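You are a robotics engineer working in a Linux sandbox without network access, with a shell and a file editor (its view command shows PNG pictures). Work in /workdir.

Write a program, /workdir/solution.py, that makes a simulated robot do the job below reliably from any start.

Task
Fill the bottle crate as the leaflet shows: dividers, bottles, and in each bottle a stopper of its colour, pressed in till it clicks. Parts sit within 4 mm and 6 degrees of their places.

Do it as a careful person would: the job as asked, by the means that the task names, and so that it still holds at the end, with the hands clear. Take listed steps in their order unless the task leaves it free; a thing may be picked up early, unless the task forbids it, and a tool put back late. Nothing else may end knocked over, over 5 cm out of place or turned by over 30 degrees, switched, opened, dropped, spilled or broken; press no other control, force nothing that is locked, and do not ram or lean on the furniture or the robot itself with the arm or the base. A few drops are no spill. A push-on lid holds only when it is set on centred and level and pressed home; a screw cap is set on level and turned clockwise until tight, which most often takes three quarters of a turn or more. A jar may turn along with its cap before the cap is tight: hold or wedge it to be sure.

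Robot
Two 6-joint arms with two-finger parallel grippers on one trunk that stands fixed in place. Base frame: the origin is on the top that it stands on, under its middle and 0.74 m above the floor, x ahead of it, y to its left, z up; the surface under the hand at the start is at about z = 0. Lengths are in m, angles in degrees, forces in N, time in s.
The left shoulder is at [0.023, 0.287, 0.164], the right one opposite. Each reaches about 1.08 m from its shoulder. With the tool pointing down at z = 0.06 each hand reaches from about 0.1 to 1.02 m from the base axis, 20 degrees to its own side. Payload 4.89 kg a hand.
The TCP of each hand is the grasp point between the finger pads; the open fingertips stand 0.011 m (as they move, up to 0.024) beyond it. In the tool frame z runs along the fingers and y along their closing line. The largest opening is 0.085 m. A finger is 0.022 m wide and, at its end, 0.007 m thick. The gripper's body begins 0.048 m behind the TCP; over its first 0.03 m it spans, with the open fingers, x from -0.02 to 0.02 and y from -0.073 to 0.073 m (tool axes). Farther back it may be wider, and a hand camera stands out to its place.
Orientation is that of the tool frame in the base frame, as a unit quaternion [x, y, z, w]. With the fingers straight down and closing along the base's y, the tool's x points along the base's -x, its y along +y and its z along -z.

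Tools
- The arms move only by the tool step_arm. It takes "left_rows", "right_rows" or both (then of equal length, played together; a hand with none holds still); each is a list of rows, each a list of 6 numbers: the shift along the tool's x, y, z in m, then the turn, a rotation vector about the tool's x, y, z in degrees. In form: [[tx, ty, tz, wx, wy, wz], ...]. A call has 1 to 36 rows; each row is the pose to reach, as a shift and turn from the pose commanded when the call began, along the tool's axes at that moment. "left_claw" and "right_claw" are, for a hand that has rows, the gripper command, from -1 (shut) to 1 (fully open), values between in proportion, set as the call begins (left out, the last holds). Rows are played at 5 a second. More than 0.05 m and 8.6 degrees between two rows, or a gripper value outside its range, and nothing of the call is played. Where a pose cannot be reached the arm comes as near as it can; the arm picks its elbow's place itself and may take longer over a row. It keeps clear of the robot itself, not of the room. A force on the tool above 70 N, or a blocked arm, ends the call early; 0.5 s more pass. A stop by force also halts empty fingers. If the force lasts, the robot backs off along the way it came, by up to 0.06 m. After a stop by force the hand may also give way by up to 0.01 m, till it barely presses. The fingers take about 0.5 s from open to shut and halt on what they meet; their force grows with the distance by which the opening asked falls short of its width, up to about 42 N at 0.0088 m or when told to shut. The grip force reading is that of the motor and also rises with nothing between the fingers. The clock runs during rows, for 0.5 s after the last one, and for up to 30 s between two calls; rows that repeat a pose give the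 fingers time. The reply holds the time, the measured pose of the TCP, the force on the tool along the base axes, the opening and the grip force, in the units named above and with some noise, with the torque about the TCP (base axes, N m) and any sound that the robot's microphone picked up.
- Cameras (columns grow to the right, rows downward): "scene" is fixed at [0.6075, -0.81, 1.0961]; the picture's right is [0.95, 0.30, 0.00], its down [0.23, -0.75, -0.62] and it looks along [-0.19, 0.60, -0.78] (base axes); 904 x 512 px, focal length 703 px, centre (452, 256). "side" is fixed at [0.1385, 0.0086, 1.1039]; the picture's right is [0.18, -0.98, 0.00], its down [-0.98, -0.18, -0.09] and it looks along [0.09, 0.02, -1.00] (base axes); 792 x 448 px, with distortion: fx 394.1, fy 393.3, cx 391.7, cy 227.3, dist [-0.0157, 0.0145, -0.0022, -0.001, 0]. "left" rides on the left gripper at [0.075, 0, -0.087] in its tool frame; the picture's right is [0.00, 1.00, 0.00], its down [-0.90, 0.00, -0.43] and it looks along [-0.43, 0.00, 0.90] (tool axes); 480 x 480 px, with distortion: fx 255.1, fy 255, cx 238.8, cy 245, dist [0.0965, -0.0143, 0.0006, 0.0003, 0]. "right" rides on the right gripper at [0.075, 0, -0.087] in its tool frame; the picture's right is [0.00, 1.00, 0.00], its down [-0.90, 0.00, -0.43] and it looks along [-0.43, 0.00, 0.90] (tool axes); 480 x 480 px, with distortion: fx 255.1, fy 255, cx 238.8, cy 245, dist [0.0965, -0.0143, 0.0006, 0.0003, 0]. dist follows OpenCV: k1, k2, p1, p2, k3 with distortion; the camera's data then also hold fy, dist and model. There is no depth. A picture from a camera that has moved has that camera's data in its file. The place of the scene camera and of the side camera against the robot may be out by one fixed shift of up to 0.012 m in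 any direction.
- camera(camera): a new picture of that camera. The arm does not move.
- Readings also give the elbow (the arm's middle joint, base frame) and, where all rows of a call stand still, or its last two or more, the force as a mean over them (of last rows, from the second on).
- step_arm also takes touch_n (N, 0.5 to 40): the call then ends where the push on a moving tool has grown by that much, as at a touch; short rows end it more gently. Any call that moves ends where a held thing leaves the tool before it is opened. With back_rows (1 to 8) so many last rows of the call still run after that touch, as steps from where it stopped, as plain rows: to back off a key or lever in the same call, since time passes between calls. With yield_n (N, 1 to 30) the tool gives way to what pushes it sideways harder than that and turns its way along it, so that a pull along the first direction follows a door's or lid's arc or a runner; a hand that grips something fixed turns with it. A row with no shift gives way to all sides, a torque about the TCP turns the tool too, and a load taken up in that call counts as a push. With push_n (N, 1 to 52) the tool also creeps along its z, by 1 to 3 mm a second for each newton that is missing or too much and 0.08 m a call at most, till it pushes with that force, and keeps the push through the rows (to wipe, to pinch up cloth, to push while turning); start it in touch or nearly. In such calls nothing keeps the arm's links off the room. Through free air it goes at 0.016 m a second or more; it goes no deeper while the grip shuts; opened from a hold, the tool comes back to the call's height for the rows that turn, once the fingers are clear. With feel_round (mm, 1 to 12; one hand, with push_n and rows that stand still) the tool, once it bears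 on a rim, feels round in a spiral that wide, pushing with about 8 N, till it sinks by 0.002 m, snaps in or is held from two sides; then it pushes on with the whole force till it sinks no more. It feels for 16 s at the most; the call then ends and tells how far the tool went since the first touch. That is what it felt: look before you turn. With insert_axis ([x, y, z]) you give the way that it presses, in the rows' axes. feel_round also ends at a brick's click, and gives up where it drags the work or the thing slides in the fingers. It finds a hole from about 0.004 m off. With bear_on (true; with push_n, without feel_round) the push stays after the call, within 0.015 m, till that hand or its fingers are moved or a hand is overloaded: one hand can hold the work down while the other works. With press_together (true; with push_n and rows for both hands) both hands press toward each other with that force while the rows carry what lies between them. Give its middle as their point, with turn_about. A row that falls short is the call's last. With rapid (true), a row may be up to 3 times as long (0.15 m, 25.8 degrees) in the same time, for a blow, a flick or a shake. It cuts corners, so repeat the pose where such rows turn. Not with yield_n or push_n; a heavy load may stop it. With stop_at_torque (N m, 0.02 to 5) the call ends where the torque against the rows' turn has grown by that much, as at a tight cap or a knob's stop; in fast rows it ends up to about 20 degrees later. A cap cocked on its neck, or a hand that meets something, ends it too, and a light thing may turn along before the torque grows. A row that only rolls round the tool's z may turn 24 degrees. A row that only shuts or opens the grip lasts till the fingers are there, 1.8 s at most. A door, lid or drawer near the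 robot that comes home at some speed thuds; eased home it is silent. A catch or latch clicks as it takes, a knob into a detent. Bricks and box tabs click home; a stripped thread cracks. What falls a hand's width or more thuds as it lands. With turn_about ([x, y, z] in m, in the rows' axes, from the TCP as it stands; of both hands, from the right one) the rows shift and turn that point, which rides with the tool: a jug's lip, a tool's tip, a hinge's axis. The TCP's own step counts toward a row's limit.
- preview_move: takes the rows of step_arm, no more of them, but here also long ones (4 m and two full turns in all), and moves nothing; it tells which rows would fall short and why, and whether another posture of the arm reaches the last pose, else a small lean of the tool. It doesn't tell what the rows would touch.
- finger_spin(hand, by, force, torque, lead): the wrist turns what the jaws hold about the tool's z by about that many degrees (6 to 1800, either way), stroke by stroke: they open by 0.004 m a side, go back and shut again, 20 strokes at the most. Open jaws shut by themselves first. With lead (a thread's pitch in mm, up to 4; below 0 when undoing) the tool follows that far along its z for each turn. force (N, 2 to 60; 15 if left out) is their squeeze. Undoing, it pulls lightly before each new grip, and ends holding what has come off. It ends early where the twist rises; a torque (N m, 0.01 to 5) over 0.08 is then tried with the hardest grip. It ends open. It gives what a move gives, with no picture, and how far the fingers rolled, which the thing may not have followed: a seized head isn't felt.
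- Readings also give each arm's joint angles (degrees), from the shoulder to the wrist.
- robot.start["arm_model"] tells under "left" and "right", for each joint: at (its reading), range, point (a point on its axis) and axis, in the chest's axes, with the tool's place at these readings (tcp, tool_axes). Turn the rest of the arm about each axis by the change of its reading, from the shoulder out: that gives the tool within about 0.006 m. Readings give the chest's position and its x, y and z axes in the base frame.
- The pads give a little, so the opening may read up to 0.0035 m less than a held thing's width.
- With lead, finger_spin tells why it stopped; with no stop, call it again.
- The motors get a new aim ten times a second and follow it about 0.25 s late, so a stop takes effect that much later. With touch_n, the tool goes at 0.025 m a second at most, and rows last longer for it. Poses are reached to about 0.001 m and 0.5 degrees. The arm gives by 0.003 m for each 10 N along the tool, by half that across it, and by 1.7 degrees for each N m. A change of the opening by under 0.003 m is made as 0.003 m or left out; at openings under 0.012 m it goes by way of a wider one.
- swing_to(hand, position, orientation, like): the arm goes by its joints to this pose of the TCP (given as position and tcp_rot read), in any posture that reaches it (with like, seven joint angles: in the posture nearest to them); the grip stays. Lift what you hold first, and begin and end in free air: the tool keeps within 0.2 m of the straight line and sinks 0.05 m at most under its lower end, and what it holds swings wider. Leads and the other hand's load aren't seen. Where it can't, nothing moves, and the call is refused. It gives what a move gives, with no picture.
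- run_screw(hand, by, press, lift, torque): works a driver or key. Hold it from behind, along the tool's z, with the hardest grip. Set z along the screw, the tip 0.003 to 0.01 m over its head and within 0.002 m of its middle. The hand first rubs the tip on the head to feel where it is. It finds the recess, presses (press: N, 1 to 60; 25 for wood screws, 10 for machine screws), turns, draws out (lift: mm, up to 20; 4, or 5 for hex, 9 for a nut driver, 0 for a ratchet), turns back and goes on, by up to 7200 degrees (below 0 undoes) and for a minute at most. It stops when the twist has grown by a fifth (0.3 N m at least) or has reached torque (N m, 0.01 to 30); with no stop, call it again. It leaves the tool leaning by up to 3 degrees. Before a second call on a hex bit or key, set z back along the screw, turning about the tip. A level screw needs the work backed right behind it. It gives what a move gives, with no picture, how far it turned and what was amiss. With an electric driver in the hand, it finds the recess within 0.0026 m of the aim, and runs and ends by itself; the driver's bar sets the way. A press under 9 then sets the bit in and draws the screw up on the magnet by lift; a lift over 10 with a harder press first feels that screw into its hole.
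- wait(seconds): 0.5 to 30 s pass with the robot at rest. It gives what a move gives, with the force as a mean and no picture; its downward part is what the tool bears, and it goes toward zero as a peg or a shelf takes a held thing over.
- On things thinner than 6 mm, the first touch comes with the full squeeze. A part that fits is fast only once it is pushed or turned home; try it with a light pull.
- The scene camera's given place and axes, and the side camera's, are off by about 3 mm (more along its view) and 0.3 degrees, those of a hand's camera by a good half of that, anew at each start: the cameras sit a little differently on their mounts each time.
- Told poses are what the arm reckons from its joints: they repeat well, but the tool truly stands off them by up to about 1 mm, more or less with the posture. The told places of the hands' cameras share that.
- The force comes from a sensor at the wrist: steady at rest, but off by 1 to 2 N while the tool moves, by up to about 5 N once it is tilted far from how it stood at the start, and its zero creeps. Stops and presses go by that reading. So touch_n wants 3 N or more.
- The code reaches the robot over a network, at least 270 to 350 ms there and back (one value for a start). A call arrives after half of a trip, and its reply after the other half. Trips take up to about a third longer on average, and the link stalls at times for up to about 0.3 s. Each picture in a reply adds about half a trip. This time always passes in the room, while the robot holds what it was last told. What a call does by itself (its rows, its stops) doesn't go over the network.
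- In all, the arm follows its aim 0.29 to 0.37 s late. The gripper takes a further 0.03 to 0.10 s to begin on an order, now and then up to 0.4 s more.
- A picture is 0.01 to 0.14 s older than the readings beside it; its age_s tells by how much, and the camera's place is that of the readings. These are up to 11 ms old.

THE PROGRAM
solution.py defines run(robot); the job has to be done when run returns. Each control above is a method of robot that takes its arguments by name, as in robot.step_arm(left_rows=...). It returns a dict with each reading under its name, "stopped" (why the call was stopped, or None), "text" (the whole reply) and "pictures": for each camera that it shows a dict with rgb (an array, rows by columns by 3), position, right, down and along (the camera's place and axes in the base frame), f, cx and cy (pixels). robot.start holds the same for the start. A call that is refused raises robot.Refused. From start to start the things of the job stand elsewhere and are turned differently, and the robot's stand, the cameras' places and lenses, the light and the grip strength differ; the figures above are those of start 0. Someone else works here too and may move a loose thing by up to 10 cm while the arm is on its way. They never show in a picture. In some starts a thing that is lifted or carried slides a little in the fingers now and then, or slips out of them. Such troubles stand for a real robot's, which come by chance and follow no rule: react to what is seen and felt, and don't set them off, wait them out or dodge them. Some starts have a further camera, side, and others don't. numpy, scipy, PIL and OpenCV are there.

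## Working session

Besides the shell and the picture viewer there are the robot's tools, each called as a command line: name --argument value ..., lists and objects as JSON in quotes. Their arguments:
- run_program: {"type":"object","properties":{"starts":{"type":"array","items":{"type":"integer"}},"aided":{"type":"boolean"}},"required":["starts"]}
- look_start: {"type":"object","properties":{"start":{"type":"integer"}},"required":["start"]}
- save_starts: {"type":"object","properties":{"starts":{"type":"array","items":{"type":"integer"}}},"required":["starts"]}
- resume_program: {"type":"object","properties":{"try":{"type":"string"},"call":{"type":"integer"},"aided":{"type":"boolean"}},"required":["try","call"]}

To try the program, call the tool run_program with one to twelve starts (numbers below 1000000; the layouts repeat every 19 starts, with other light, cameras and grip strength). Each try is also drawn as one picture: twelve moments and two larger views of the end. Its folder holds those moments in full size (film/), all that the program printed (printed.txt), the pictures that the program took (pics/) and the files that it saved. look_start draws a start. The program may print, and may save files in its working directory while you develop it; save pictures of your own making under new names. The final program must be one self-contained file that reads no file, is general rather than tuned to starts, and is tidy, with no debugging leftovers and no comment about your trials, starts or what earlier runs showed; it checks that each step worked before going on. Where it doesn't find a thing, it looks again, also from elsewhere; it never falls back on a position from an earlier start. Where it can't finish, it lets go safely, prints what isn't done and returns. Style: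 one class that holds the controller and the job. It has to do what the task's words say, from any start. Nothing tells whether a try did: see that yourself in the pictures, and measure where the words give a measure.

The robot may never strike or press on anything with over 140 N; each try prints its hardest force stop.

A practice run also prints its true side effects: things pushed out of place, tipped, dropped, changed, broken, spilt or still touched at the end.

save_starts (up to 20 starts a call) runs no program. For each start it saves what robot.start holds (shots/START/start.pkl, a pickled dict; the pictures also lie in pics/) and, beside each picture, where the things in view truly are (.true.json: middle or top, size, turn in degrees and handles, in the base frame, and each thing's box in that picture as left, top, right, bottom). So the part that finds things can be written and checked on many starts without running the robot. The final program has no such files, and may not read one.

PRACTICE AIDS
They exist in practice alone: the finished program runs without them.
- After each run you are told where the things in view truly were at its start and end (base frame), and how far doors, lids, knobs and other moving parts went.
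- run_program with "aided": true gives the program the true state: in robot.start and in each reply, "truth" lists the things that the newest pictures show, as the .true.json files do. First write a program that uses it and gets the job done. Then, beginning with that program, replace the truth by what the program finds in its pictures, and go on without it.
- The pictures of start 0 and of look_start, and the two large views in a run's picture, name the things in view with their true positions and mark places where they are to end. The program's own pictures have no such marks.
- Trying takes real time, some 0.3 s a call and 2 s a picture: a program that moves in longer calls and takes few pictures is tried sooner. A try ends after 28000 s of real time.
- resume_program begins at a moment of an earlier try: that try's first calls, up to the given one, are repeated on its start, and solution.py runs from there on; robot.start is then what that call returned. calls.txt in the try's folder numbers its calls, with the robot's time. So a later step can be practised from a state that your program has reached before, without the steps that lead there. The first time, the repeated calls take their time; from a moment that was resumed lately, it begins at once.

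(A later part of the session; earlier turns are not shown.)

```bash
cd /workdir && cat src/00_head.py src/10_arm.py
```

```text
"""Fills the liqueur crate as its leaflet shows: dividers, bottles, stoppers."""
import functools
import itertools
import re
from types import SimpleNamespace

import cv2
import numpy as np
from scipy import ndimage
from scipy.optimize import least_squares
from scipy.spatial.transform import Rotation


class CrateFiller:
    """Controller and job. Lengths are in m, angles in degrees, poses are 4 x 4 matrices.

    A step that does not work out raises RuntimeError; the job then looks again and retries.
    """

    HANDS = ("left", "right")

    # The arm's links.
    SHOULDER_HEIGHT, UPPER_ARM, FOREARM = 0.164, 0.425, 0.392
    WRIST_SIDE, WRIST_LINK, WRIST_TO_TCP = 0.134, 0.1, 0.242
    FULL_OPENING = 0.085

    # Angles of shoulder and elbow that hold the hand high over the table.
    HIGH_POSTURES = ((0, 85), (-20, 100), (-12, 70), (15, 45), (-38, 105), (-20, 50))

    # The light side face of a finger's pad in the tool frame, with the fingers fully open.
    PAD_Y, PAD_Z = (0.044, 0.0491), (-0.0268, 0.0069)

    # The parts. Round ones are given as (radius, height) from the foot up.
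    CRATE = np.array([0.204, 0.142, 0.07])
    CRATE_FLOOR, CRATE_WALL, CELL_PITCH = 0.008, 0.012, 0.062
    DIVIDER = np.array([0.127, 0.006, 0.064])
    RACK = np.array([0.1, 0.096, 0.026])
    RACK_FLOOR = 0.012
    BLOCK = np.array([0.17, 0.118, 0.02])
    LEAFLET = np.array([0.42, 0.186, 0.265])
    BOTTLE_BODY = ((0.0238, 0), (0.025, 0.003), (0.025, 0.088), (0.0244, 0.0955), (0.0222, 0.103),
                   (0.0195, 0.109), (0.0153, 0.1142))
    BOTTLE_NECK = ((0.013, 0.117), (0.0147, 0.142), (0.0142, 0.15))
    BOTTLE_MOUTH = ((0.0088, 0.15),)
    STOPPER_HEAD = ((0.015, 0.014), (0.015, 0.0278), (0.0135, 0.03))
    STOPPER_SHANK = ((0.0075, 0), (0.009, 0.002), (0.009, 0.014))
    STOPPER_LYING_TILT, STOPPER_SEAT = 62, 0.136

    # The table's brown as log(g^2 / (r b)) and log(r / b) / 2, before a camera's own cast is known.
    TABLE_TONE = (-0.14, 0.23)
    PALE = {"wood", "cream", "milk", "paper"}

    EDGE_NOISE = 1.0

    # The leaflet's columns from left to right, which is also the order of its steps.
    COLUMNS = ("cream", "red", "green")

    # The things on the table, from the smallest up.
    KINDS = ("stopper", "divider", "bottle", "rack", "block", "crate", "leaflet")

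    def __init__(self, robot):
        self.robot = robot
        self.state = robot.start
        model = robot.start["arm_model"]
        self.foot = {h: np.array(model[h]["point"][0]) * [1, 1, 0] for h in self.HANDS}
        self.mirror = {"left": np.array([1.0, -1, 1]), "right": np.ones(3)}
        self.joint_range = {h: np.delete(model[h]["range"], 2, axis=0).T for h in self.HANDS}
        self.aim = {h: self.measured(h) for h in self.HANDS}
        self.told_mount = {h: np.linalg.solve(self.aim[h], self.lens_pose(robot.start["pictures"][h]))
                           for h in self.HANDS}
        self.mount = dict(self.told_mount)
        self.rays = {h: self.rays_of(robot.start["pictures"][h]) for h in self.HANDS}
        self.mount_trust = dict.fromkeys(self.HANDS, 0.7)
        self.held = dict.fromkeys(self.HANDS)
        self.random = np.random.default_rng(0)
        self.things = []
        self.fallen = set()
        self.lost = False
        self.crate_frame = self.pose(yaw=-90)
        self.table_tones = {h: [] for h in self.HANDS}
        self.serial = itertools.count()
        self.clicks = 0
        self.last_pose = None
        self.failed_poses = []
        self.cells = np.stack(np.meshgrid(np.arange(0, 0.85, 0.02), np.arange(-0.8, 0.9, 0.02), [0.02],
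                                          indexing="ij"), axis=-1)[:, :, 0]
        self.unseen = np.ones(self.cells.shape[:2])
        self.table_votes = np.zeros((2, *self.unseen.shape))
        self.table_edges = np.zeros((2, 2))
        self.walls = np.max([self.arm_extent(h) for h in self.HANDS], axis=0) + 0.03

    # ------------------------------------------------------------------ poses

    @staticmethod
    def pose(position=(0, 0, 0), yaw=0.0, pitch=0.0):
        """A frame turned about z by yaw, then about its own y by pitch."""
        frame = np.eye(4)
        frame[:3, :3] = Rotation.from_euler("ZY", [yaw, pitch], degrees=True).as_matrix()
        frame[:3, 3] = position
        return frame

    @classmethod
    def tool_pose(cls, position, yaw=0.0, lean=0.0):
        """The tool pointing down; with lean above 0 its fingers swing to the camera's side."""
        return cls.pose(position, yaw, 180 + lean)

    @classmethod
    def raised(cls, frame, height):
        return cls.pose((0, 0, height)) @ frame

    @classmethod
    def backed_off(cls, frame, distance):
        return frame @ cls.pose((0, 0, -distance))

    @staticmethod
    def apply(frame, points):
        return np.asarray(points, float) @ frame[:3, :3].T + frame[:3, 3]

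    @staticmethod
    def offset(start, end):
        """Shift and rotation vector that lead from one pose to another, in the first one's axes."""
        step = np.linalg.solve(start, end)
        return np.r_[step[:3, 3], Rotation.from_matrix(step[:3, :3]).as_rotvec(degrees=True)]

    @staticmethod
    def displaced(frame, offset):
        step = np.eye(4)
        step[:3, :3] = Rotation.from_rotvec(offset[3:], degrees=True).as_matrix()
        step[:3, 3] = offset[:3]
        return frame @ step

    @classmethod
    def between(cls, start, end, shares):
        offset = cls.offset(start, end)
        return np.array([cls.displaced(start, offset * share) for share in shares])

    @staticmethod
    def yaw_of(frame):
        return np.degrees(np.arctan2(-frame[0, 1], frame[1, 1]))

    @staticmethod
    def tilt_of(frame):
        return np.degrees(np.arccos(np.clip(frame[..., 2, 2], -1, 1)))

    # ------------------------------------------------------------------ kinematics

    def joints_for(self, hand, poses):
        """Joint angles (elbow up) for a stack of tool poses; NaN where out of reach."""
        poses = np.reshape(poses, (-1, 4, 4))
        mirror = self.mirror[hand]
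        tool_x, tool_z = poses[:, :3, 0] * mirror, poses[:, :3, 2] * mirror
        wrist = (poses[:, :3, 3] - self.foot[hand]) * mirror - self.WRIST_TO_TCP * tool_z
        with np.errstate(invalid="ignore"):
            pan = (np.arctan2(wrist[:, 1], wrist[:, 0])
                   - np.arcsin(self.WRIST_SIDE / np.hypot(wrist[:, 0], wrist[:, 1])))
            out = np.c_[np.cos(pan), np.sin(pan), 0 * pan]
            side = np.c_[-np.sin(pan), np.cos(pan), 0 * pan]
            link = np.cross(tool_z, side)
            link /= np.linalg.norm(link, axis=1, keepdims=True)
            end = wrist - self.WRIST_LINK * link
            far, high = np.sum(end * out, 1), end[:, 2] - self.SHOULDER_HEIGHT
            upper, fore = self.UPPER_ARM, self.FOREARM
            elbow = np.arccos((far ** 2 + high ** 2 - upper ** 2 - fore ** 2) / (2 * upper * fore))
            lift = np.arctan2(far, high) - np.arctan2(fore * np.sin(elbow),
                                                      upper + fore * np.cos(elbow))
            bend = lift + elbow - np.arctan2(-link[:, 2], np.sum(link * out, 1))
            swing = np.arccos(np.sum(tool_z * side, 1))
            roll = np.arctan2(np.sum(tool_x * np.cross(link, tool_z), 1), -np.sum(tool_x * link, 1))
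            joints = np.degrees(np.c_[pan, lift, elbow, bend, swing, roll])
            low, high = self.joint_range[hand]
            usable = np.all((joints > low + 3) & (joints < high - 3), axis=1)
            usable &= (np.abs(joints[:, 2] - 80) < 68) & (np.abs(joints[:, 4] - 90) < 68)
        joints[~usable] = np.nan
        return joints

    def skeleton(self, hand, joints):
        """Tool poses, and the links as (start, end, radius), for a stack of joint angles."""
        pan, lift, elbow, bend, swing, roll = np.radians(np.reshape(joints, (-1, 6))).T[..., None]
        mirror, up = self.mirror[hand], np.array([0, 0, 1.0])
        out = np.c_[np.cos(pan), np.sin(pan), 0 * pan] * mirror
        side = np.c_[-np.sin(pan), np.cos(pan), 0 * pan] * mirror
        foot = self.foot[hand] + 0 * out
        shoulder = foot + self.SHOULDER_HEIGHT * up
        knee = shoulder + self.UPPER_ARM * (np.sin(lift) * out + np.cos(lift) * up)
        end = knee + self.FOREARM * (np.sin(lift + elbow) * out + np.cos(lift + elbow) * up)
        pitch = lift + elbow - bend
        link = np.cos(pitch) * out - np.sin(pitch) * up
        below = -np.sin(pitch) * out - np.cos(pitch) * up
        tool_z = np.sin(swing) * below + np.cos(swing) * side
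        across = np.sin(swing) * side - np.cos(swing) * below
        tool_x = np.sin(roll) * across - np.cos(roll) * link
        corner = end + self.WRIST_SIDE * side
        wrist = corner + self.WRIST_LINK * link
        poses = np.tile(np.eye(4), (len(out), 1, 1))
        poses[:, :3] = np.stack([tool_x, np.cross(tool_z, tool_x), tool_z,
                                 wrist + self.WRIST_TO_TCP * tool_z], axis=2)
        links = [(foot + 0.03 * up, shoulder, 0.068),
                 (shoulder, shoulder + 0.156 * side, 0.07),
                 (shoulder + 0.138 * side, knee + 0.138 * side, 0.055),
                 (knee + 0.02 * side, knee + 0.15 * side, 0.064),
                 (knee + 0.007 * side, end + 0.007 * side, 0.046),
                 (end - 0.015 * side, corner, 0.047),
                 (corner - 0.02 * link, wrist, 0.047),
                 (wrist - 0.02 * tool_z, wrist + 0.1 * tool_z, 0.045)]
        return poses, links

    def measured(self, hand):
        frame = self.pose(self.state[hand + "_position"])
        frame[:3, :3] = Rotation.from_quat(self.state[hand + "_tcp_rot"]).as_matrix()
        return frame

    def joints(self, hand):
        return np.delete(self.state[hand + "_joint angles"], 2).astype(float)

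    def opening(self, hand):
        return self.state[hand + "_gripper_width"]

    @staticmethod
    def fingertip(opening):
        """How far the fingertips stand beyond the TCP at this opening."""
        return 0.024 - 0.057 * (1 - np.sqrt(1 - ((opening / 2 - 0.005) / 0.057) ** 2))

    # ------------------------------------------------------------------ clearance

    @classmethod
    def gripper_spheres(cls, opening):
        """The gripper with its camera as rows of x, y, z and radius, in the tool frame."""
        tip, half = cls.fingertip(opening), opening / 2
        spheres = [(0, 0, z, 0.04) for z in (-0.105, -0.135)]
        spheres += [(0, y, -0.071, 0.024) for y in (-0.02, 0, 0.02)]
        spheres += [(0.08, y, -0.094, 0.021) for y in (-0.012, 0.012)]
        spheres += [(-0.044, y, z, 0.02) for y in (-0.015, 0.015) for z in (-0.087, -0.108)]
        for s in (-1, 1):
            spheres += [(x, s * (half + r), tip - z, r) for x in (-0.0075, 0, 0.0075)
                        for z, r in ((0.0035, 0.004), (0.011, 0.0048), (0.02, 0.006), (0.03, 0.007))]
            spheres += [(x, s * (half + y), tip - 0.046, 0.012)
                        for x in (-0.008, 0.008) for y in (0.008, 0.021)]
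            spheres += [(0, s * (half / 2 + 0.035), tip / 2 - 0.058, 0.02),
                        (0, s * 0.053, -0.085, 0.02)]
        return np.array(spheres)

    def part_spheres(self, thing):
        """A part as spheres in its own frame."""
        if thing.kind == "bottle":
            return np.array([(0, 0, z, 0.025) for z in (0.025, 0.05, 0.07, 0.09)]
                            + [(x, y, 0.008, 0.008) for x in (-0.012, 0.012) for y in (-0.012, 0.012)]
                            + [(0, 0, 0.137, 0.016)])
        if thing.kind == "stopper":
            return np.array([(0, 0, 0.009, 0.009), (0, 0, 0.02, 0.015)])
        return np.array([(x, 0, z, 0.004) for x in np.linspace(-0.06, 0.06, 7)
                         for z in (0.004, 0.032, 0.06)])

    def solids_of(self, thing):
        """A thing as rounded boxes: (frame, half sizes, radius)."""
        def box(size):
            return [(thing.pose @ self.pose((0, 0, size[2] / 2)), size / 2, 0)]

        def rod(low, high, radius):
            return thing.pose @ self.pose((0, 0, (low + high) / 2)), (0, 0, (high - low) / 2), radius

        if thing.kind == "bottle":
            return [rod(0.015, 0.09, 0.026), rod(0.11, 0.144, 0.016)]
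        if thing.kind == "stopper":
            return [rod(0.009, 0.015, 0.009),
                    (thing.pose @ self.pose((0, 0, 0.022)), (0.005, 0.005, 0), 0.0105)]
        if thing.kind == "leaflet":
            length, depth, height = self.LEAFLET
            slope = self.pose((0, 0, height / 2), 90, -np.degrees(np.arctan2(height, depth)))
            return [(thing.pose @ slope, (np.hypot(depth, height) / 2, length / 2, 0), 0.004),
                    (thing.pose @ self.pose((0, depth / 4, 0.06)), (length / 2, depth / 4, 0.06), 0)]
        return box({"crate": self.CRATE, "divider": self.DIVIDER,
                    "rack": self.RACK, "block": self.BLOCK}[thing.kind])

    def fixed_solids(self):
        """The mast between the two arms: its foot, its plate, its leaning rod and its head."""
        return [(self.pose((0, 0, 0.02)), (0.02, 0.02, 0.03), 0.035),
                (self.pose((-0.02, 0, 0.1)), (0.092, 0.03, 0.017), 0.003),
                (self.pose((-0.107, 0, 0.55), 0, -13.4), (0, 0, 0.47), 0.028),
                (self.pose((-0.13, 0, 0.9)), (0, 0, 0.2), 0.12)]

    def arm_spheres(self, hand, joints, opening, load=None):
        """Spheres that cover the links and those that cover gripper and load, and the links."""
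        poses, links = self.skeleton(hand, joints)
        body = []
        for start, end, radius in links[1:]:
            count = int(np.linalg.norm(end[0] - start[0]) / 0.045) + 2
            centres = np.linspace(start, end, count, axis=1)
            body.append(np.dstack([centres, np.full(centres.shape[:2], radius + 0.002)]))
        local = self.gripper_spheres(opening)
        if load is not None:
            carried = self.part_spheres(load.thing)
            local = np.r_[local, np.c_[self.apply(load.grip, carried[:, :3]), carried[:, 3]]]
        centres = local[:, :3] @ poses[:, :3, :3].transpose(0, 2, 1) + poses[:, None, :3, 3]
        tool = np.dstack([centres, np.broadcast_to(local[:, 3], centres.shape[:2])])
        return np.concatenate(body, axis=1), tool, links

    def arm_extent(self, hand):
        body, tool, _ = self.arm_spheres(hand, self.joints(hand), self.opening(hand))
        spheres = np.r_[body[0], tool[0]]
        return np.max(spheres[:, :2] + spheres[:, 3:], axis=0)

    @staticmethod
    def gap_to_link(spheres, start, end, radius):
        along = (end - start)[:, None]
        rel = spheres[..., :3] - start[:, None]
        share = np.clip(np.sum(rel * along, -1) / np.sum(along ** 2, -1), 0, 1)
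        gaps = np.linalg.norm(rel - share[..., None] * along, axis=-1) - spheres[..., 3]
        return gaps.min(axis=1) - radius

    def room_at(self, points, ignore=()):
        """The distance from each point to the nearest thing."""
< truncated lines 312-323 >
...  room = np.minimum(room, np.sqrt(np.einsum("...k,...k->...", outside, outside)) - radius)
        return room

    def clearance(self, hand, joints, opening=None, load=None, ignore=(), other=True):
        """The smallest gap to anything, for a stack of joint angles; -1 where out of reach.

        other: True for the other arm as it stands, its joint angles, or None for its foot alone.
        """
        joints = np.reshape(joints, (-1, 6))
        result = np.full(len(joints), -1.0)
        usable = ~np.isnan(joints[:, 0])
        if not usable.any():
            return result
        opening = self.opening(hand) if opening is None else opening
        body, tool, links = self.arm_spheres(hand, joints[usable], opening, load)
        spheres = np.concatenate([body, tool], axis=1)
        centres, radii = spheres[..., :3], spheres[..., 3]
        gaps = [np.min(self.walls - centres[..., :2] - radii[..., None], axis=(1, 2)),
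                np.min(centres[..., 2] - radii, axis=1) + 0.008]
        gaps.append(np.min(self.room_at(centres, (*ignore, load and load.thing)) - radii, axis=1))
        front = np.concatenate([body[:, -8:], tool], axis=1)
        gaps += [self.gap_to_link(front, *link) - 0.02 for link in links[:3]]
        gaps += [self.gap_to_link(tool, *link) - 0.004 for link in links[4:6]]
        second = self.other(hand)
        frames, far_links = self.skeleton(second, self.joints(second) if other is True or other is None
                                          else other)
        tcp, axis = frames[:, :3, 3], frames[:, :3, 2]
        far_links.append((tcp - 0.03 * axis, tcp - 0.09 * axis, 0.1))
        if self.held[second]:
            far_links.append((tcp, (frames @ self.held[second].grip)[:, :3, 3], 0.035))
        gaps += [self.gap_to_link(spheres, *link) - 0.012
                 for link in far_links[:1 if other is None else None]]
        result[usable] = np.min(gaps, axis=0)
        return result

    def can_swing(self, hand, pans, load=None):
        """Which of these angles the shoulder gets to without sweeping through a tall thing."""
        every = np.arange(-180, 181)
        start, end, radius = self.skeleton(hand, every[:, None] * np.eye(6)[0])[1][1]
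        room = self.room_at(np.linspace(start, end, 8), [load and load.thing]).min(axis=0) - radius
        now = self.joints(hand)[0]
        blocked = every[room < min(0.006, np.interp(now, every, room) - 0.001)]
        return (pans > max(blocked[blocked < now], default=-180)) & (pans < min(blocked[blocked > now], default=180))

    def other(self, hand):
        return self.HANDS[1 - self.HANDS.index(hand)]

    # ------------------------------------------------------------------ paths

    @staticmethod
    def joint_line(start, end, step=2.0):
        span = np.max(np.abs(end - start) * [1, 1, 1, 0.5, 0.5, 0.25])
        return np.linspace(start, end, int(span / step) + 2)

    def find_path(self, hand, start, goal, **scene):
        """Corners of a free path in joint space, or None. A bottle stays upright on it."""
        load = scene.get("load")
        ends = self.clearance(hand, [start, goal], **scene)
        if ends[1] < 0:
            return None
        needs = np.minimum(ends - 0.002, 0.02)

        def free(a, b):
            line = self.joint_line(a, b)
            poses = self.skeleton(hand, line)[0]
            if not np.allclose(self.joints_for(hand, poses[1:]), line[1:], atol=1):
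                return False
            if load is not None and load.thing.kind == "bottle":
                tilts = self.tilt_of(poses @ load.grip)
                if tilts.max() > max(10, tilts[0] + 1, tilts[-1] + 1):
                    return False
            away = np.linalg.norm(poses[:, None, :3, 3] - tips, axis=2)
            wanted = np.minimum(0.02, np.min(needs + 0.1 * np.maximum(away - 0.03, 0), axis=1))
            return np.all(self.clearance(hand, line, **scene) >= wanted)

        first, last = self.skeleton(hand, [start, goal])[0]
        tips = np.array([first[:3, 3], last[:3, 3]])
        if free(start, goal):
            return [start, goal]
        for height in np.arange(max(tips[:, 2]), 0.5, 0.035):
            a, b = self.joints_for(hand, [self.raised(p, height - p[2, 3]) for p in (first, last)])
            if not np.isnan(a + b).any() and free(a, b) and free(start, a) and free(b, goal):
                return [start, a, b, goal]
        trees = [[[start]], [[goal]]]
        for _ in range(250):
            via = self.random_posture(hand, start, goal)
            if self.clearance(hand, via, **scene)[0] < 0.02:
                continue
            joined = []
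            for tree in trees:
                nearest = sorted(tree, key=lambda path: np.abs(path[-1] - via)[:3].sum())[:2]
                branch = next((path for path in [tree[0]] + nearest[:len(tree) - 1]
                               if free(path[-1], via)), None)
                if branch is not None:
                    tree.append(branch + [via])
                    joined.append(branch)
            if len(joined) == 2:
                return joined[0] + [via] + joined[1][::-1]
        return None

    def random_posture(self, hand, start, goal):
        """A posture near one of the two given ones, or a high one between them."""
        share = np.clip(self.random.uniform(-0.5, 1.5), 0, 1)
        near = start + share * (goal - start)
        via = near + self.random.normal(size=6) * [20, 15, 20, 0, 0, 40] * self.random.uniform(0.2, 1.3)
        if self.random.uniform() < 0.4:
            via[1:3] = self.random.choice(self.HIGH_POSTURES)
        low, high = self.joint_range[hand]
        via = np.clip(via, low + 4, high - 4)
        via[3] += via[1] + via[2] - near[1] - near[2]
        return via

    # ------------------------------------------------------------------ moving

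    def play(self, hand, poses, opening=None, **options):
        """Moves the tool through the poses, one a row. Returns why it stopped, or None."""
        stopped = None
        while len(poses) and not stopped:
            rows = np.array([self.offset(self.aim[hand], pose) for pose in poses[:36]])
            count = np.argmax(np.r_[np.linalg.norm(rows[:, 3:], axis=1) > 170, True])
            part, poses = poses[:count], poses[count:]
            call = {hand + "_rows": rows[:count].tolist()}
            if opening is not None:
                call[hand + "_claw"] = float(np.clip(2 * opening / self.FULL_OPENING - 1, -1, 1))
            self.state = self.robot.step_arm(**call, **options)
            stopped = self.state["stopped"]
            self.clicks += bool(re.search(r"heard:.*(snap|click)", self.state["text"]))
            strayed = np.linalg.norm(self.offset(part[-1], self.measured(hand))[:3]) > 0.0025
            self.aim[hand] = self.measured(hand) if stopped or strayed else part[-1]
        if self.held[hand] and opening is None:
            self.check_hold(hand)
        return stopped

    def check_hold(self, hand):
        load = self.held[hand]
        if self.opening(hand) < load.width * 0.6:
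            self.held[hand] = None
            load.thing.pose = self.aim[hand] @ load.grip
            self.forget(load.thing)
            self.fallen.add(load.thing.kind)
            self.lost = True
            raise RuntimeError(f"the {load.thing.kind} slipped out of the fingers")

    def move(self, hand, goal, stride=0.025, **options):
        """A straight move that starts and ends gently."""
        offset = self.offset(self.aim[hand], goal)
        count = int(1.5 * max(np.linalg.norm(offset[:3]) / stride, np.linalg.norm(offset[3:]) / 8)) + 1
        t = np.arange(1, count + 1) / count
        return self.play(hand, self.between(self.aim[hand], goal, t * t * (3 - 2 * t)), **options)

    def feel(self, hand, goals, stride, touch):
        """A slow move to a pose, or through several, that ends at a touch. Returns the way left."""
        corners, poses = [self.aim[hand], *np.reshape(goals, (-1, 4, 4))], []
        for start, end in zip(corners, corners[1:]):
            count = int(np.linalg.norm(self.offset(start, end) / [1, 1, 1, 600, 600, 600]) / stride) + 1
            poses += list(self.between(start, end, np.arange(1, count + 1) / count))
        stopped = self.play(hand, poses, touch_n=touch)
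        return np.linalg.norm(self.offset(self.aim[hand], corners[-1])[:3]) if stopped else 0

    def set_fingers(self, hand, opening):
        self.play(hand, [self.aim[hand]] * 3, opening)

    def accepts(self, hand, path):
        """Whether the robot's own check lets the arm go along a path."""
        line = np.concatenate([self.joint_line(a, b) for a, b in zip(path, path[1:])])
        picks = np.unique(np.linspace(0, len(line) - 1, 36).astype(int))
        rows = np.array([self.offset(self.aim[hand], p) for p in self.skeleton(hand, line[picks])[0]])
        for before, turn in zip(rows[:, 3:], rows[1:, 3:]):
            if np.linalg.norm(turn - before) > 180:
                turn -= 360 * self.unit(turn)
        try:
            return "fall short" not in self.robot.preview_move(**{hand + "_rows": rows.tolist()})["text"]
        except self.robot.Refused:
            return False

    def follow(self, hand, path, opening=None):
        """Plays a path that is given by its corners in joint space."""
        stride = 0.03 if self.held[hand] else 0.045
        poses = []
        for start, end in zip(path, path[1:]):
            fine = self.skeleton(hand, np.linspace(start, end, 121))[0]
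            shift = np.linalg.norm(np.diff(fine[:, :3, 3], axis=0), axis=1)
            turn = Rotation.from_matrix(fine[:-1, :3, :3].transpose(0, 2, 1) @ fine[1:, :3, :3])
            rows = np.r_[0, np.cumsum(np.maximum(shift / stride, np.degrees(turn.magnitude()) / 7.5))]
            if rows[-1] > 0.01:
                pace = np.r_[0.35, 0.7, np.ones(max(int(np.ceil(rows[-1] - 2.1)), 0)), 0.7, 0.35]
                shares = np.interp(np.cumsum(pace) / pace.sum(), rows / rows[-1], np.linspace(0, 1, 121))
                poses += list(self.skeleton(hand, start + shares[:, None] * (end - start))[0])
        if not poses:
            poses = [self.aim[hand]] * (opening is not None)
        if not poses:
            return
        stopped = self.play(hand, poses, opening)
        if stopped or np.linalg.norm(self.measured(hand)[:3, 3] - poses[-1][:3, 3]) > 0.006:
            raise RuntimeError(f"the {hand} arm did not get where it was sent: {stopped}")

    def posture(self, hand):
        """The joint angles of the pose last commanded."""
        joints = self.joints_for(hand, self.aim[hand])[0]
        return self.joints(hand) if np.isnan(joints[0]) else joints

    def rest_postures(self, hand):
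        """Postures with the hand high up, those nearest to the present one first."""
        now = self.posture(hand)
        postures = np.array([(pan, lift, elbow, lift + elbow, 90, np.clip(now[5], -150, 150))
                             for pan in range(-150, 121, 15)
                             for lift, elbow in self.HIGH_POSTURES])
        postures = postures[self.can_swing(hand, postures[:, 0])]
        postures = postures[self.clearance(hand, postures, other=None) > 0.015]
        return postures[np.argsort(np.abs(postures - now)[:, :3] @ [1, 0.5, 0.25])]

    def room_for(self, hand, joints, **scene):
        """A path that takes the other arm clear of these postures, or None."""
        second = self.other(hand)
        alone = np.minimum(self.clearance(hand, joints, other=None, **scene), 0.025)

        def gaps(posture):
            return self.clearance(hand, joints, other=posture, **scene)

        now = self.posture(second)
        lack = np.max(alone - gaps(now))
        if lack > 0:
            postures = self.rest_postures(second)
            postures = postures[self.clearance(second, postures) > 0.015]
            lacks = np.array([np.max(alone - gaps(posture)) for posture in postures])
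            for index in np.argsort(np.ceil(np.maximum(lacks, 0) / 0.005), kind="stable")[:4]:
                if lacks[index] < lack and gaps(postures[index]).min() > 0:
                    path = self.find_path(second, now, postures[index])
                    if path and self.accepts(second, path):
                        return path
        return [now] if gaps(now).min() > 0 else None

    def rate(self, hand, tracks, **scene):
        """The cost of each track, a row of tool poses: lower with more room, infinite if blocked."""
        count, length = tracks.shape[:2]
        joints = self.joints_for(hand, tracks)
        joints[~self.can_swing(hand, joints[:, 0], scene.get("load"))] = np.nan
        gaps = self.clearance(hand, joints, other=None, **scene).reshape(count, length).min(axis=1)
        costs = (np.abs(joints[::length] - self.posture(hand)) @ [2, 1, 1, 1, 1, 1.5]) / 1000
        costs += 1.5 * np.clip(1 - gaps / 0.025, 0, 1) ** 2 + (180 - self.tilt_of(tracks[:, -1])) / 60
        for failed_hand, failed in self.failed_poses:
            alike = np.linalg.norm((tracks[:, 0] - failed)[:, :3] * [1, 1, 1, 10], axis=(1, 2)) < 0.5
            costs += alike * (failed_hand == hand)
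        return np.where(gaps > 0.003, costs, np.inf)

    def go_to_best(self, options, opening=None, ignore=()):
        """Takes a hand to the start of the cheapest option's track that has a free path.

        The other arm makes room if it has to. Returns that option, or None.
        """
        effort = dict.fromkeys(self.HANDS, 0)
        for option in sorted(options, key=lambda o: o.cost):
            hand = option.hand
            if np.isinf(option.cost) or effort[hand] >= 48:
                continue
            start, track = self.posture(hand), self.joints_for(hand, option.track)
            scene = dict(opening=opening, load=self.held[hand])
            least_room = self.room_for(hand, np.r_[[start], track], ignore=ignore, **scene)
            alone = least_room and self.find_path(hand, start, track[0], other=None, **scene)
            effort[hand] += 8 if least_room else 1
            if not alone:
                continue
            way = np.concatenate([*(self.joint_line(a, b, 8) for a, b in zip(alone, alone[1:])), track])
            onward = self.joints_for(hand, getattr(option, "onward", option.track[0]))[0]
            for needed in (np.r_[way, self.joint_line(track[0], onward, 8)], way, None):
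                room = least_room if needed is None else self.room_for(hand, needed, ignore=ignore, **scene)
                path = room and self.find_path(hand, start, track[0], other=room[-1], **scene)
                if path:
                    self.follow(self.other(hand), room)
                    if not self.accepts(hand, [*path, track[-1]]):
                        break
                    self.last_pose = hand, option.track[0]
                    self.follow(hand, path, opening)
                    return option
        return None
```

```bash
cd /workdir && cat src/50_job.py
```

```text
    # ------------------------------------------------------------------ handling parts

    def handling(self, part):
        """How a part is taken as it rests now.

        holds: tool poses in the part's frame, with their leans. turns: the part's symmetries.
        hover: the distance from which the hand looks before it grasps. lift: the first way up.
        """
        lying = part.kind != "stopper" and abs(part.pose[2, 2]) < 0.5 and abs(part.pose[2, 0]) < 0.5
        lying |= part.kind == "bottle" and abs(part.pose[2, 2]) < 0.5
        width, site, behind_tip, leans, hover, lift = {
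            ("divider", False): (0.006, self.pose((-0.025, 0, 0.048)), 0.006, [15, 0, 30, -15, -30], 0.07, 0.03),
            ("divider", True): (0.064, self.pose((-0.045, 0, 0.032), 0, -90) @ self.pose(yaw=90)
                                @ self.pose(), 0.0, [-75, 75], 0.06, 0.03),
            ("bottle", False): (0.03, self.pose((0, 0, 0.145)), 0.02, range(-45, 46, 15), 0.065, 0.02),
            ("bottle", True): (0.05, self.pose((0, 0, 0.06)), 0.012, [-60, 60, -75, 75], 0.07, 0.03),
            ("stopper", False): (0.03, self.pose((0, 0, 0.022)), 0.006, range(-165, 181, 15), 0.055, 0.025),
        }[part.kind, lying]
        holds = [(self.backed_off(site @ self.tool_pose((0, 0, 0), 0, lean), self.fingertip(width) - behind_tip), lean)
                 for lean in leans]
        turns = np.array([self.pose(yaw=yaw) for yaw in range(0, 360, 180 if part.kind == "divider" else 15)])
        return SimpleNamespace(width=width, opening=width + 0.016, holds=holds, turns=turns,
                               hover=hover, lift=lift, lying=lying, firmly=20 if part.kind == "divider" else 5,
                               dither=((0, 0), (0, 1.3), (0, -1.3)) if part.kind == "divider" else
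                               ((0, 0), (1.3, 0), (-1.3, 0), (0, 2), (0, -2), (2.6, 0), (-2.6, 0)))

    def workable(self, poses):
        """Which tool poses do not point up and close along a level line."""
        return (self.tilt_of(poses) > 100) & (np.abs(poses[..., 2, 1]) < 0.12)

    def placings(self, hand, load, targets):
        """The ways to bring a load down on one of the targets, as options."""
        options = []
        for target in targets:
            poses = target.pose @ load.how.turns @ np.linalg.inv(load.grip)
            usable = self.workable(poses)
            if not usable.any():
                continue
            heights = np.linspace(target.hover, 0, 4)
            tracks = np.array([[self.raised(pose, height) for height in heights] for pose in poses[usable]])
            if load.thing.kind == "divider":
                for track in tracks:
                    track[0, :3, 3] += self.apply(self.pose(yaw=self.yaw_of(track[0])), (0.012, -0.015, 0))
            costs = self.rate(hand, tracks, opening=load.how.opening, load=load, ignore=target.around)
            options += [SimpleNamespace(hand=hand, track=track, cost=cost + target.cost, target=target, turn=turn)
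                        for track, cost, turn in zip(tracks, costs, load.how.turns[usable])]
        return options

    def grasps(self, part, targets, most_lean=180):
        """The ways to take a part that also let it be brought to one of the targets, as options."""
        how = self.handling(part)
        options = []
        for hand, (hold, lean) in itertools.product(self.HANDS, how.holds):
            relative = how.turns @ hold
            relative = relative[self.workable(part.pose @ relative)]
            if abs(lean) > most_lean or not len(relative):
                continue
            tracks = np.array([self.grasp_track(pose, how) for pose in part.pose @ relative])
            costs = self.rate(hand, tracks, opening=how.opening, ignore=[part])
            if np.isinf(costs).all():
                continue
            load = SimpleNamespace(thing=part, how=how, grip=np.linalg.inv(hold))
            costs += 1.2 * (part.kind == "divider" and lean != 15)
            for placing in sorted(self.placings(hand, load, targets), key=lambda o: o.cost)[:1]:
                options += [SimpleNamespace(hand=hand, track=track, cost=cost, part=part, how=how,
                                            relative=pose, onward=placing.track[0])
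                            for track, cost, pose in zip(tracks, costs + placing.cost, relative)
                            if np.isfinite(cost)]
        return options

    def grasp_track(self, grasp, how):
        return np.array([self.backed_off(grasp, how.hover), self.backed_off(grasp, how.hover / 2),
                         self.raised(grasp, how.lift), grasp])

    def allowing_for_lag(self, hand, goal):
        """The pose to command so that the tool, which stands a little off its aim, gets to a goal."""
        return self.pose((self.aim[hand] - self.measured(hand))[:3, 3] * (1, 1, 0)) @ goal

    def pick(self, option):
        """Looks at the part that the hand has come to, takes it and lifts it.

        Returns False if the part rests otherwise than the grasp was planned for.
        """
        hand, part, how = option.hand, option.part, option.how
        if not self.measure(part, self.look(hand)):
            self.doubt(part)
        track = self.grasp_track(part.pose @ option.relative, how)
        gaps = self.clearance(hand, self.joints_for(hand, track), how.opening, ignore=[part], other=None)
        shift = self.offset(option.track[-1], track[-1])
        if np.linalg.norm(shift[:3]) > 0.012 or np.linalg.norm(shift[3:]) > 15 or gaps.min() < 0.002:
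            return False
        self.move(hand, self.backed_off(track[-1], how.hover * 0.7))
        if self.feel(hand, self.allowing_for_lag(hand, track[-1]), 0.005, 5) > 0.002:
            raise RuntimeError(f"the fingers met something on their way to the {part.kind}")
        self.set_fingers(hand, 0)
        if abs(self.opening(hand) - how.width) > 0.0035:
            raise RuntimeError(f"the fingers did not close on the {part.kind}")
        self.held[hand] = SimpleNamespace(thing=part, how=how, width=self.opening(hand),
                                          grip=np.linalg.inv(option.relative), misses=0)
        part.clues, part.packed = [], False
        self.move(hand, self.raised(self.aim[hand], how.lift), stride=0.015)
        return True

    def doubt(self, thing):
        """A thing did not show in a close view: the second time, it is taken off the map."""
        thing.misses += 1
        if thing in self.things and thing.misses > 1:
            self.forget(thing)
        raise RuntimeError(f"the {thing.kind} does not show where it should be")

    def release(self, hand, pose):
        """Lets go of a part that has come to rest at a pose, draws back and looks at it."""
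        load, self.held[hand] = self.held[hand], None
        load.thing.pose = pose
        self.set_fingers(hand, load.how.opening)
        self.move(hand, self.backed_off(self.aim[hand], load.how.hover))
        return self.measure(load.thing, self.look(hand))

    def spots_near(self, part, rest):
        """Free places on the table on which a part can be left in a resting pose, as targets."""
        room = self.room_at(self.cells, [part])
        from_feet = np.min([np.linalg.norm(self.cells - foot, axis=-1) for foot in self.foot.values()], axis=0)
        worth = (np.minimum(room, 0.14) + np.minimum(from_feet, 0.3) - self.unseen / 5
                 - 0.2 * np.linalg.norm((self.cells - part.pose[:3, 3])[..., :2], axis=-1))
        low, high = self.table_edges
        inner = np.all((self.cells[..., :2] > low + 0.1) & (self.cells[..., :2] < high - 0.15), axis=-1)
        worth[(room < 0.05) | ~inner] = -np.inf
        targets = []
        for rank in range(3):
            cell = self.cells[np.unravel_index(np.argmax(worth), worth.shape)]
            worth[np.linalg.norm(self.cells - cell, axis=-1) < 0.08] = -np.inf
            round_about = part.kind != "divider" and self.tilt_of(rest) < 1
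            targets += [SimpleNamespace(pose=self.pose((*cell[:2], 0), yaw) @ rest, hover=0.04, around=[],
                                        cost=0.2 * rank) for yaw in range(0, 360, 360 if round_about else 45)]
        return targets

    def put_down(self, hand, targets):
        load = self.held[hand]
        option = self.go_to_best(self.placings(hand, load, targets))
        if option is None:
            raise RuntimeError(f"there is no way to put the {load.thing.kind} down")
        self.measure_load(hand, self.look(hand))
        place = option.target.pose @ option.turn
        goal = place @ np.linalg.inv(load.grip)
        self.move(hand, self.raised(goal, 0.02))
        self.feel(hand, self.raised(goal, -0.006), 0.002, 4)
        self.release(hand, place)

    # ------------------------------------------------------------------ the job

    def seats(self):
        """The leaflet's steps. The crate's x runs from left to right, as the robot sees it.

        entry: how deep the part goes into its seat.
        """
        pitch, floor = self.CELL_PITCH, self.CRATE_FLOOR
        seats = [SimpleNamespace(kind="divider", colour=None, pose=self.pose((x, 0, floor), 90), entry=0.062)
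                 for x in (-pitch / 2, pitch / 2)]
        for kind, height, entry in (("bottle", floor, 0.064), ("stopper", floor + self.STOPPER_SEAT, 0.014)):
            seats += [SimpleNamespace(kind=kind, colour=colour, entry=entry,
                                      pose=self.pose((column * pitch, y, height)))
                      for column, colour in enumerate(self.COLUMNS, -1) for y in (pitch / 2, -pitch / 2)]
        return seats

    def crate(self):
        return max(self.need("crate"), key=lambda thing: thing.quality)

    def occupant(self, seat, kind=None):
        """The part that sits in a seat, or the one of another kind in the same cell."""
        place = self.crate().pose @ seat.pose
        for thing in self.known(kind or seat.kind, seat.colour):
            if thing.packed and np.linalg.norm(self.offset(place, thing.pose)[:2]) < 0.02:
                return thing
        return None

    def target_for(self, seat):
        """Where a seat is now; base is the thing that takes the part."""
        crate = self.crate()
        if seat.kind == "stopper":
            bottle = self.occupant(seat, "bottle")
            if bottle is None:
                raise RuntimeError("the stopper's bottle is not in its cell")
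            return SimpleNamespace(pose=bottle.pose @ self.pose((0, 0, self.STOPPER_SEAT)), base=bottle,
                                   hover=seat.entry + 0.05, around=[bottle], cost=0)
        dividers = [thing for thing in self.known("divider") if thing.packed]
        return SimpleNamespace(pose=crate.pose @ seat.pose, base=crate, hover=seat.entry + 0.03,
                               around=[crate, *dividers], cost=0)

    def fetch(self, seat):
        """Picks up a part for a seat, or else does what will make that possible."""
        parts = self.need(seat.kind, seat.colour, lambda thing: not thing.packed)
        for options, spots in self.plans(parts, self.target_for(seat)):
            option = options and self.go_to_best(options, options[0].how.opening, [options[0].part])
            if option:
                if self.pick(option) and spots:
                    self.put_down(option.hand, spots)
                return
        raise RuntimeError(f"no {seat.kind} can be reached")

    def plans(self, parts, target):
        """Grasps to try, each with the spots where the thing is then set down, if it is."""
        direct = [self.grasps(part, [target], most_lean=45) for part in parts]
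        for options in sorted(filter(None, direct), key=lambda options: min(o.cost for o in options)):
            yield options, None
        for thing, rest in self.detours(parts, target):
            spots = [spot for spot in self.spots_near(thing, rest)
                     if thing not in parts or self.suits(thing, spot, target)]
            yield self.grasps(thing, spots), spots

    def suits(self, part, spot, target):
        """Whether a part could be taken straight to its target from a spot."""
        now, part.pose = part.pose, spot.pose
        options = self.grasps(part, [target], most_lean=45)
        part.pose = now
        return bool(options)

    def detours(self, parts, target):
        """Things to set down elsewhere, each with its resting pose: a part that has to be turned
        upright, or a bottle that stands in the way."""
        on_end = self.pose((0, 0, self.DIVIDER[0] / 2), 0, 90) @ self.pose((0, 0, -self.DIVIDER[2] / 2))
        rests = {"divider": [on_end], "bottle": [self.pose()],
                 "stopper": [self.pose(), self.pose((0, 0, 0.015), 0, 90)]}[parts[0].kind]
        upset = [part for part in parts if self.tilt_of(part.pose) > 30]
        yield from ((part, rest) for rest in rests for part in upset)
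        centres = np.array([*self.foot.values(), *(part.pose[:3, 3] for part in parts)])
        distances = {t.serial: np.linalg.norm(centres - t.pose[:3, 3], axis=1).min() for t in self.things}
        for bottle in sorted(self.known("bottle"), key=lambda t: distances[t.serial]):
            if not bottle.packed and bottle not in parts and distances[bottle.serial] < 0.25:
                yield bottle, self.pose()
        yield from ((part, rest) for rest in rests for part in parts if part not in upset)

    def way_in(self, load, goal, entry):
        """The tool's poses from just above a seat into its mouth.

        A divider goes in corner first and bears on that groove's end, so that the other corner fits.
        """
        if load.thing.kind != "divider":
            return [self.raised(goal, entry + height) for height in (0.006, -0.007)]
        side = np.sign(np.linalg.inv(load.grip)[0, 3])
        corner = load.grip @ self.pose((side * self.DIVIDER[0] / 2, 0, 0.005))
        return [self.raised(goal, entry + height) @ corner @ self.pose((side * push, 0, 0), 0, side * tilt)
                @ np.linalg.inv(corner)
                for height, push, tilt in ((0.006, -0.002, 6), (-0.005, -0.002, 6), (-0.005, 0.001, 6),
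                                           (-0.005, 0.001, 0), (-0.011, 0.0007, 0))]

    def lower_into(self, hand, goal, entry):
        """Lowers the held part by touch; where it lands on the rim, it tries beside that spot.

        Returns how far above its seat the part has stopped.
        """
        load = self.held[hand]
        self.move(hand, self.raised(self.way_in(load, goal, entry)[0], 0.002), stride=0.015)
        goal = self.allowing_for_lag(hand, goal)
        level = self.pose(yaw=self.yaw_of(goal))[:3, :3]
        for x, y in load.how.dither:
            beside = self.pose(level @ (x, y, 0) / 1000) @ goal
            start, *way = self.way_in(load, beside, entry)
            if x or y:
                self.move(hand, start)
            if self.feel(hand, way, 0.001, 4) < 0.002:
                break
        else:
            return entry
        end = self.raised(way[-1], beside[2, 3] - way[-1][2, 3])
        for height, stride, touch in ((0.005, 0.003, load.how.firmly), (-0.005, 0.001, 5)):
            short = height + self.feel(hand, self.raised(end, height), stride, touch)
            if short > height + 0.001:
                break
        return short

    def insert(self, hand, seat):
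        """Brings the held part over its seat, lines it up by sight and lowers it in."""
        load, target = self.held[hand], self.target_for(seat)
        option = self.go_to_best(self.placings(hand, load, [target]), ignore=target.around)
        if option is None:
            load.misses += 1
            raise RuntimeError(f"no free way to the {seat.kind}'s seat")
        view = self.look(hand)
        if not self.measure(target.base, view):
            raise RuntimeError(f"the {target.base.kind} does not show where it should be")
        self.measure_load(hand, view)
        place = self.target_for(seat).pose @ option.turn
        goal = place @ np.linalg.inv(load.grip)
        if np.linalg.norm(self.offset(option.track[-1], goal)[:3]) > 0.012:
            return
        clicks = self.clicks
        short = self.lower_into(hand, goal, seat.entry)
        if short > 0.006:
            load.misses += 1
            raise RuntimeError(f"the {seat.kind} stopped {short * 1000:.0f} mm above its seat")
        load.thing.packed, load.thing.clicked = True, self.clicks > clicks
        self.release(hand, place)

    def press_home(self, stopper):
        """Presses a stopper with the shut fingertips, harder and harder until it clicks."""
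        above = (*stopper.pose[:2, 3], self.CRATE_FLOOR + self.STOPPER_SEAT + 0.03 + self.fingertip(0))
        tracks = np.array([[self.raised(self.tool_pose(above, yaw), height) for height in (0.02, 0)]
                           for yaw in range(0, 360, 15)])
        options = [SimpleNamespace(hand=hand, track=track, cost=cost) for hand in self.HANDS
                   for track, cost in zip(tracks, self.rate(hand, tracks, opening=0.02, ignore=[stopper]))]
        option = self.go_to_best(options, 0, [stopper])
        if option is None:
            raise RuntimeError("no free way to press the stopper")
        hand, clicks = option.hand, self.clicks
        if self.feel(hand, self.raised(option.track[-1], -0.008), 0.003, 4) < 0.002:
            self.forget(stopper)
            raise RuntimeError("there is no stopper in the bottle")
        for force in (12, 22, 32, 42, 52):
            if self.clicks == clicks:
                self.play(hand, [self.aim[hand]] * 8, push_n=force)
        self.move(hand, self.raised(option.track[-1], 0.04))
        stopper.clicked = self.clicks > clicks
        if not stopper.clicked:
            raise RuntimeError("the stopper did not click")

    def recover(self):
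        """After trouble: empty fingers open, a hand that is down among things rises, and what has
        fallen is looked for."""
        if self.last_pose is not None:
            hand, start = self.last_pose
            self.failed_poses.append(self.last_pose)
            self.last_pose = None
            if not self.held[hand] and self.opening(hand) < 0.07:
                self.set_fingers(hand, self.opening(hand) + 0.014)
            if np.linalg.norm(self.offset(self.aim[hand], start)[:3]) < 0.12:
                self.move(hand, self.raised(self.aim[hand], max(start[2, 3] - self.aim[hand][2, 3], 0)))
        if self.lost:
            self.lost = False
            self.robot.wait(seconds=2)
            self.explore(self.all_found)

    def advance(self, seat):
        """Takes the next action toward filling a seat. Returns whether it is filled."""
        hand = next((hand for hand in self.HANDS if self.held[hand]), None)
        part = None if hand else self.occupant(seat)
        if hand and self.held[hand].misses > 2:
            self.put_down(hand, self.spots_near(self.held[hand].thing, self.pose()))
        elif hand:
            self.insert(hand, seat)
        elif part is None:
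            self.fetch(seat)
        elif seat.kind == "stopper" and not part.clicked:
            self.press_home(part)
        else:
            return True
        return False

    def complete(self, seat):
        """Works on one step until it is done. Returns whether it is."""
        self.failed_poses, troubled = [], False
        for _ in range(20):
            try:
                if troubled:
                    self.recover()
                troubled = False
                if self.advance(seat):
                    return True
            except (RuntimeError, self.robot.Refused) as trouble:
                print(f"Trying again: {trouble}.")
                troubled = True
        return False

    def withdraw(self):
        """Sets down what is still held and takes both hands up, clear of everything."""
        for hand in self.HANDS:
            try:
                self.recover()
                if self.held[hand]:
                    self.put_down(hand, self.spots_near(self.held[hand].thing, self.pose()))
                poses = self.skeleton(hand, self.rest_postures(hand)[:6])[0]
                self.go_to_best([SimpleNamespace(hand=hand, track=pose[None], cost=rank)
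                                 for rank, pose in enumerate(poses)])
            except (RuntimeError, self.robot.Refused) as trouble:
                print(f"The {hand} hand could not be withdrawn: {trouble}.")

    def run(self):
        self.survey()
        left = list(itertools.dropwhile(self.complete, self.seats()))
        self.withdraw()
        names = [" ".join(filter(None, (seat.colour, seat.kind))) for seat in left]
        print("Not done: " + ", ".join(names) + "." if left else "The crate is filled.")
```

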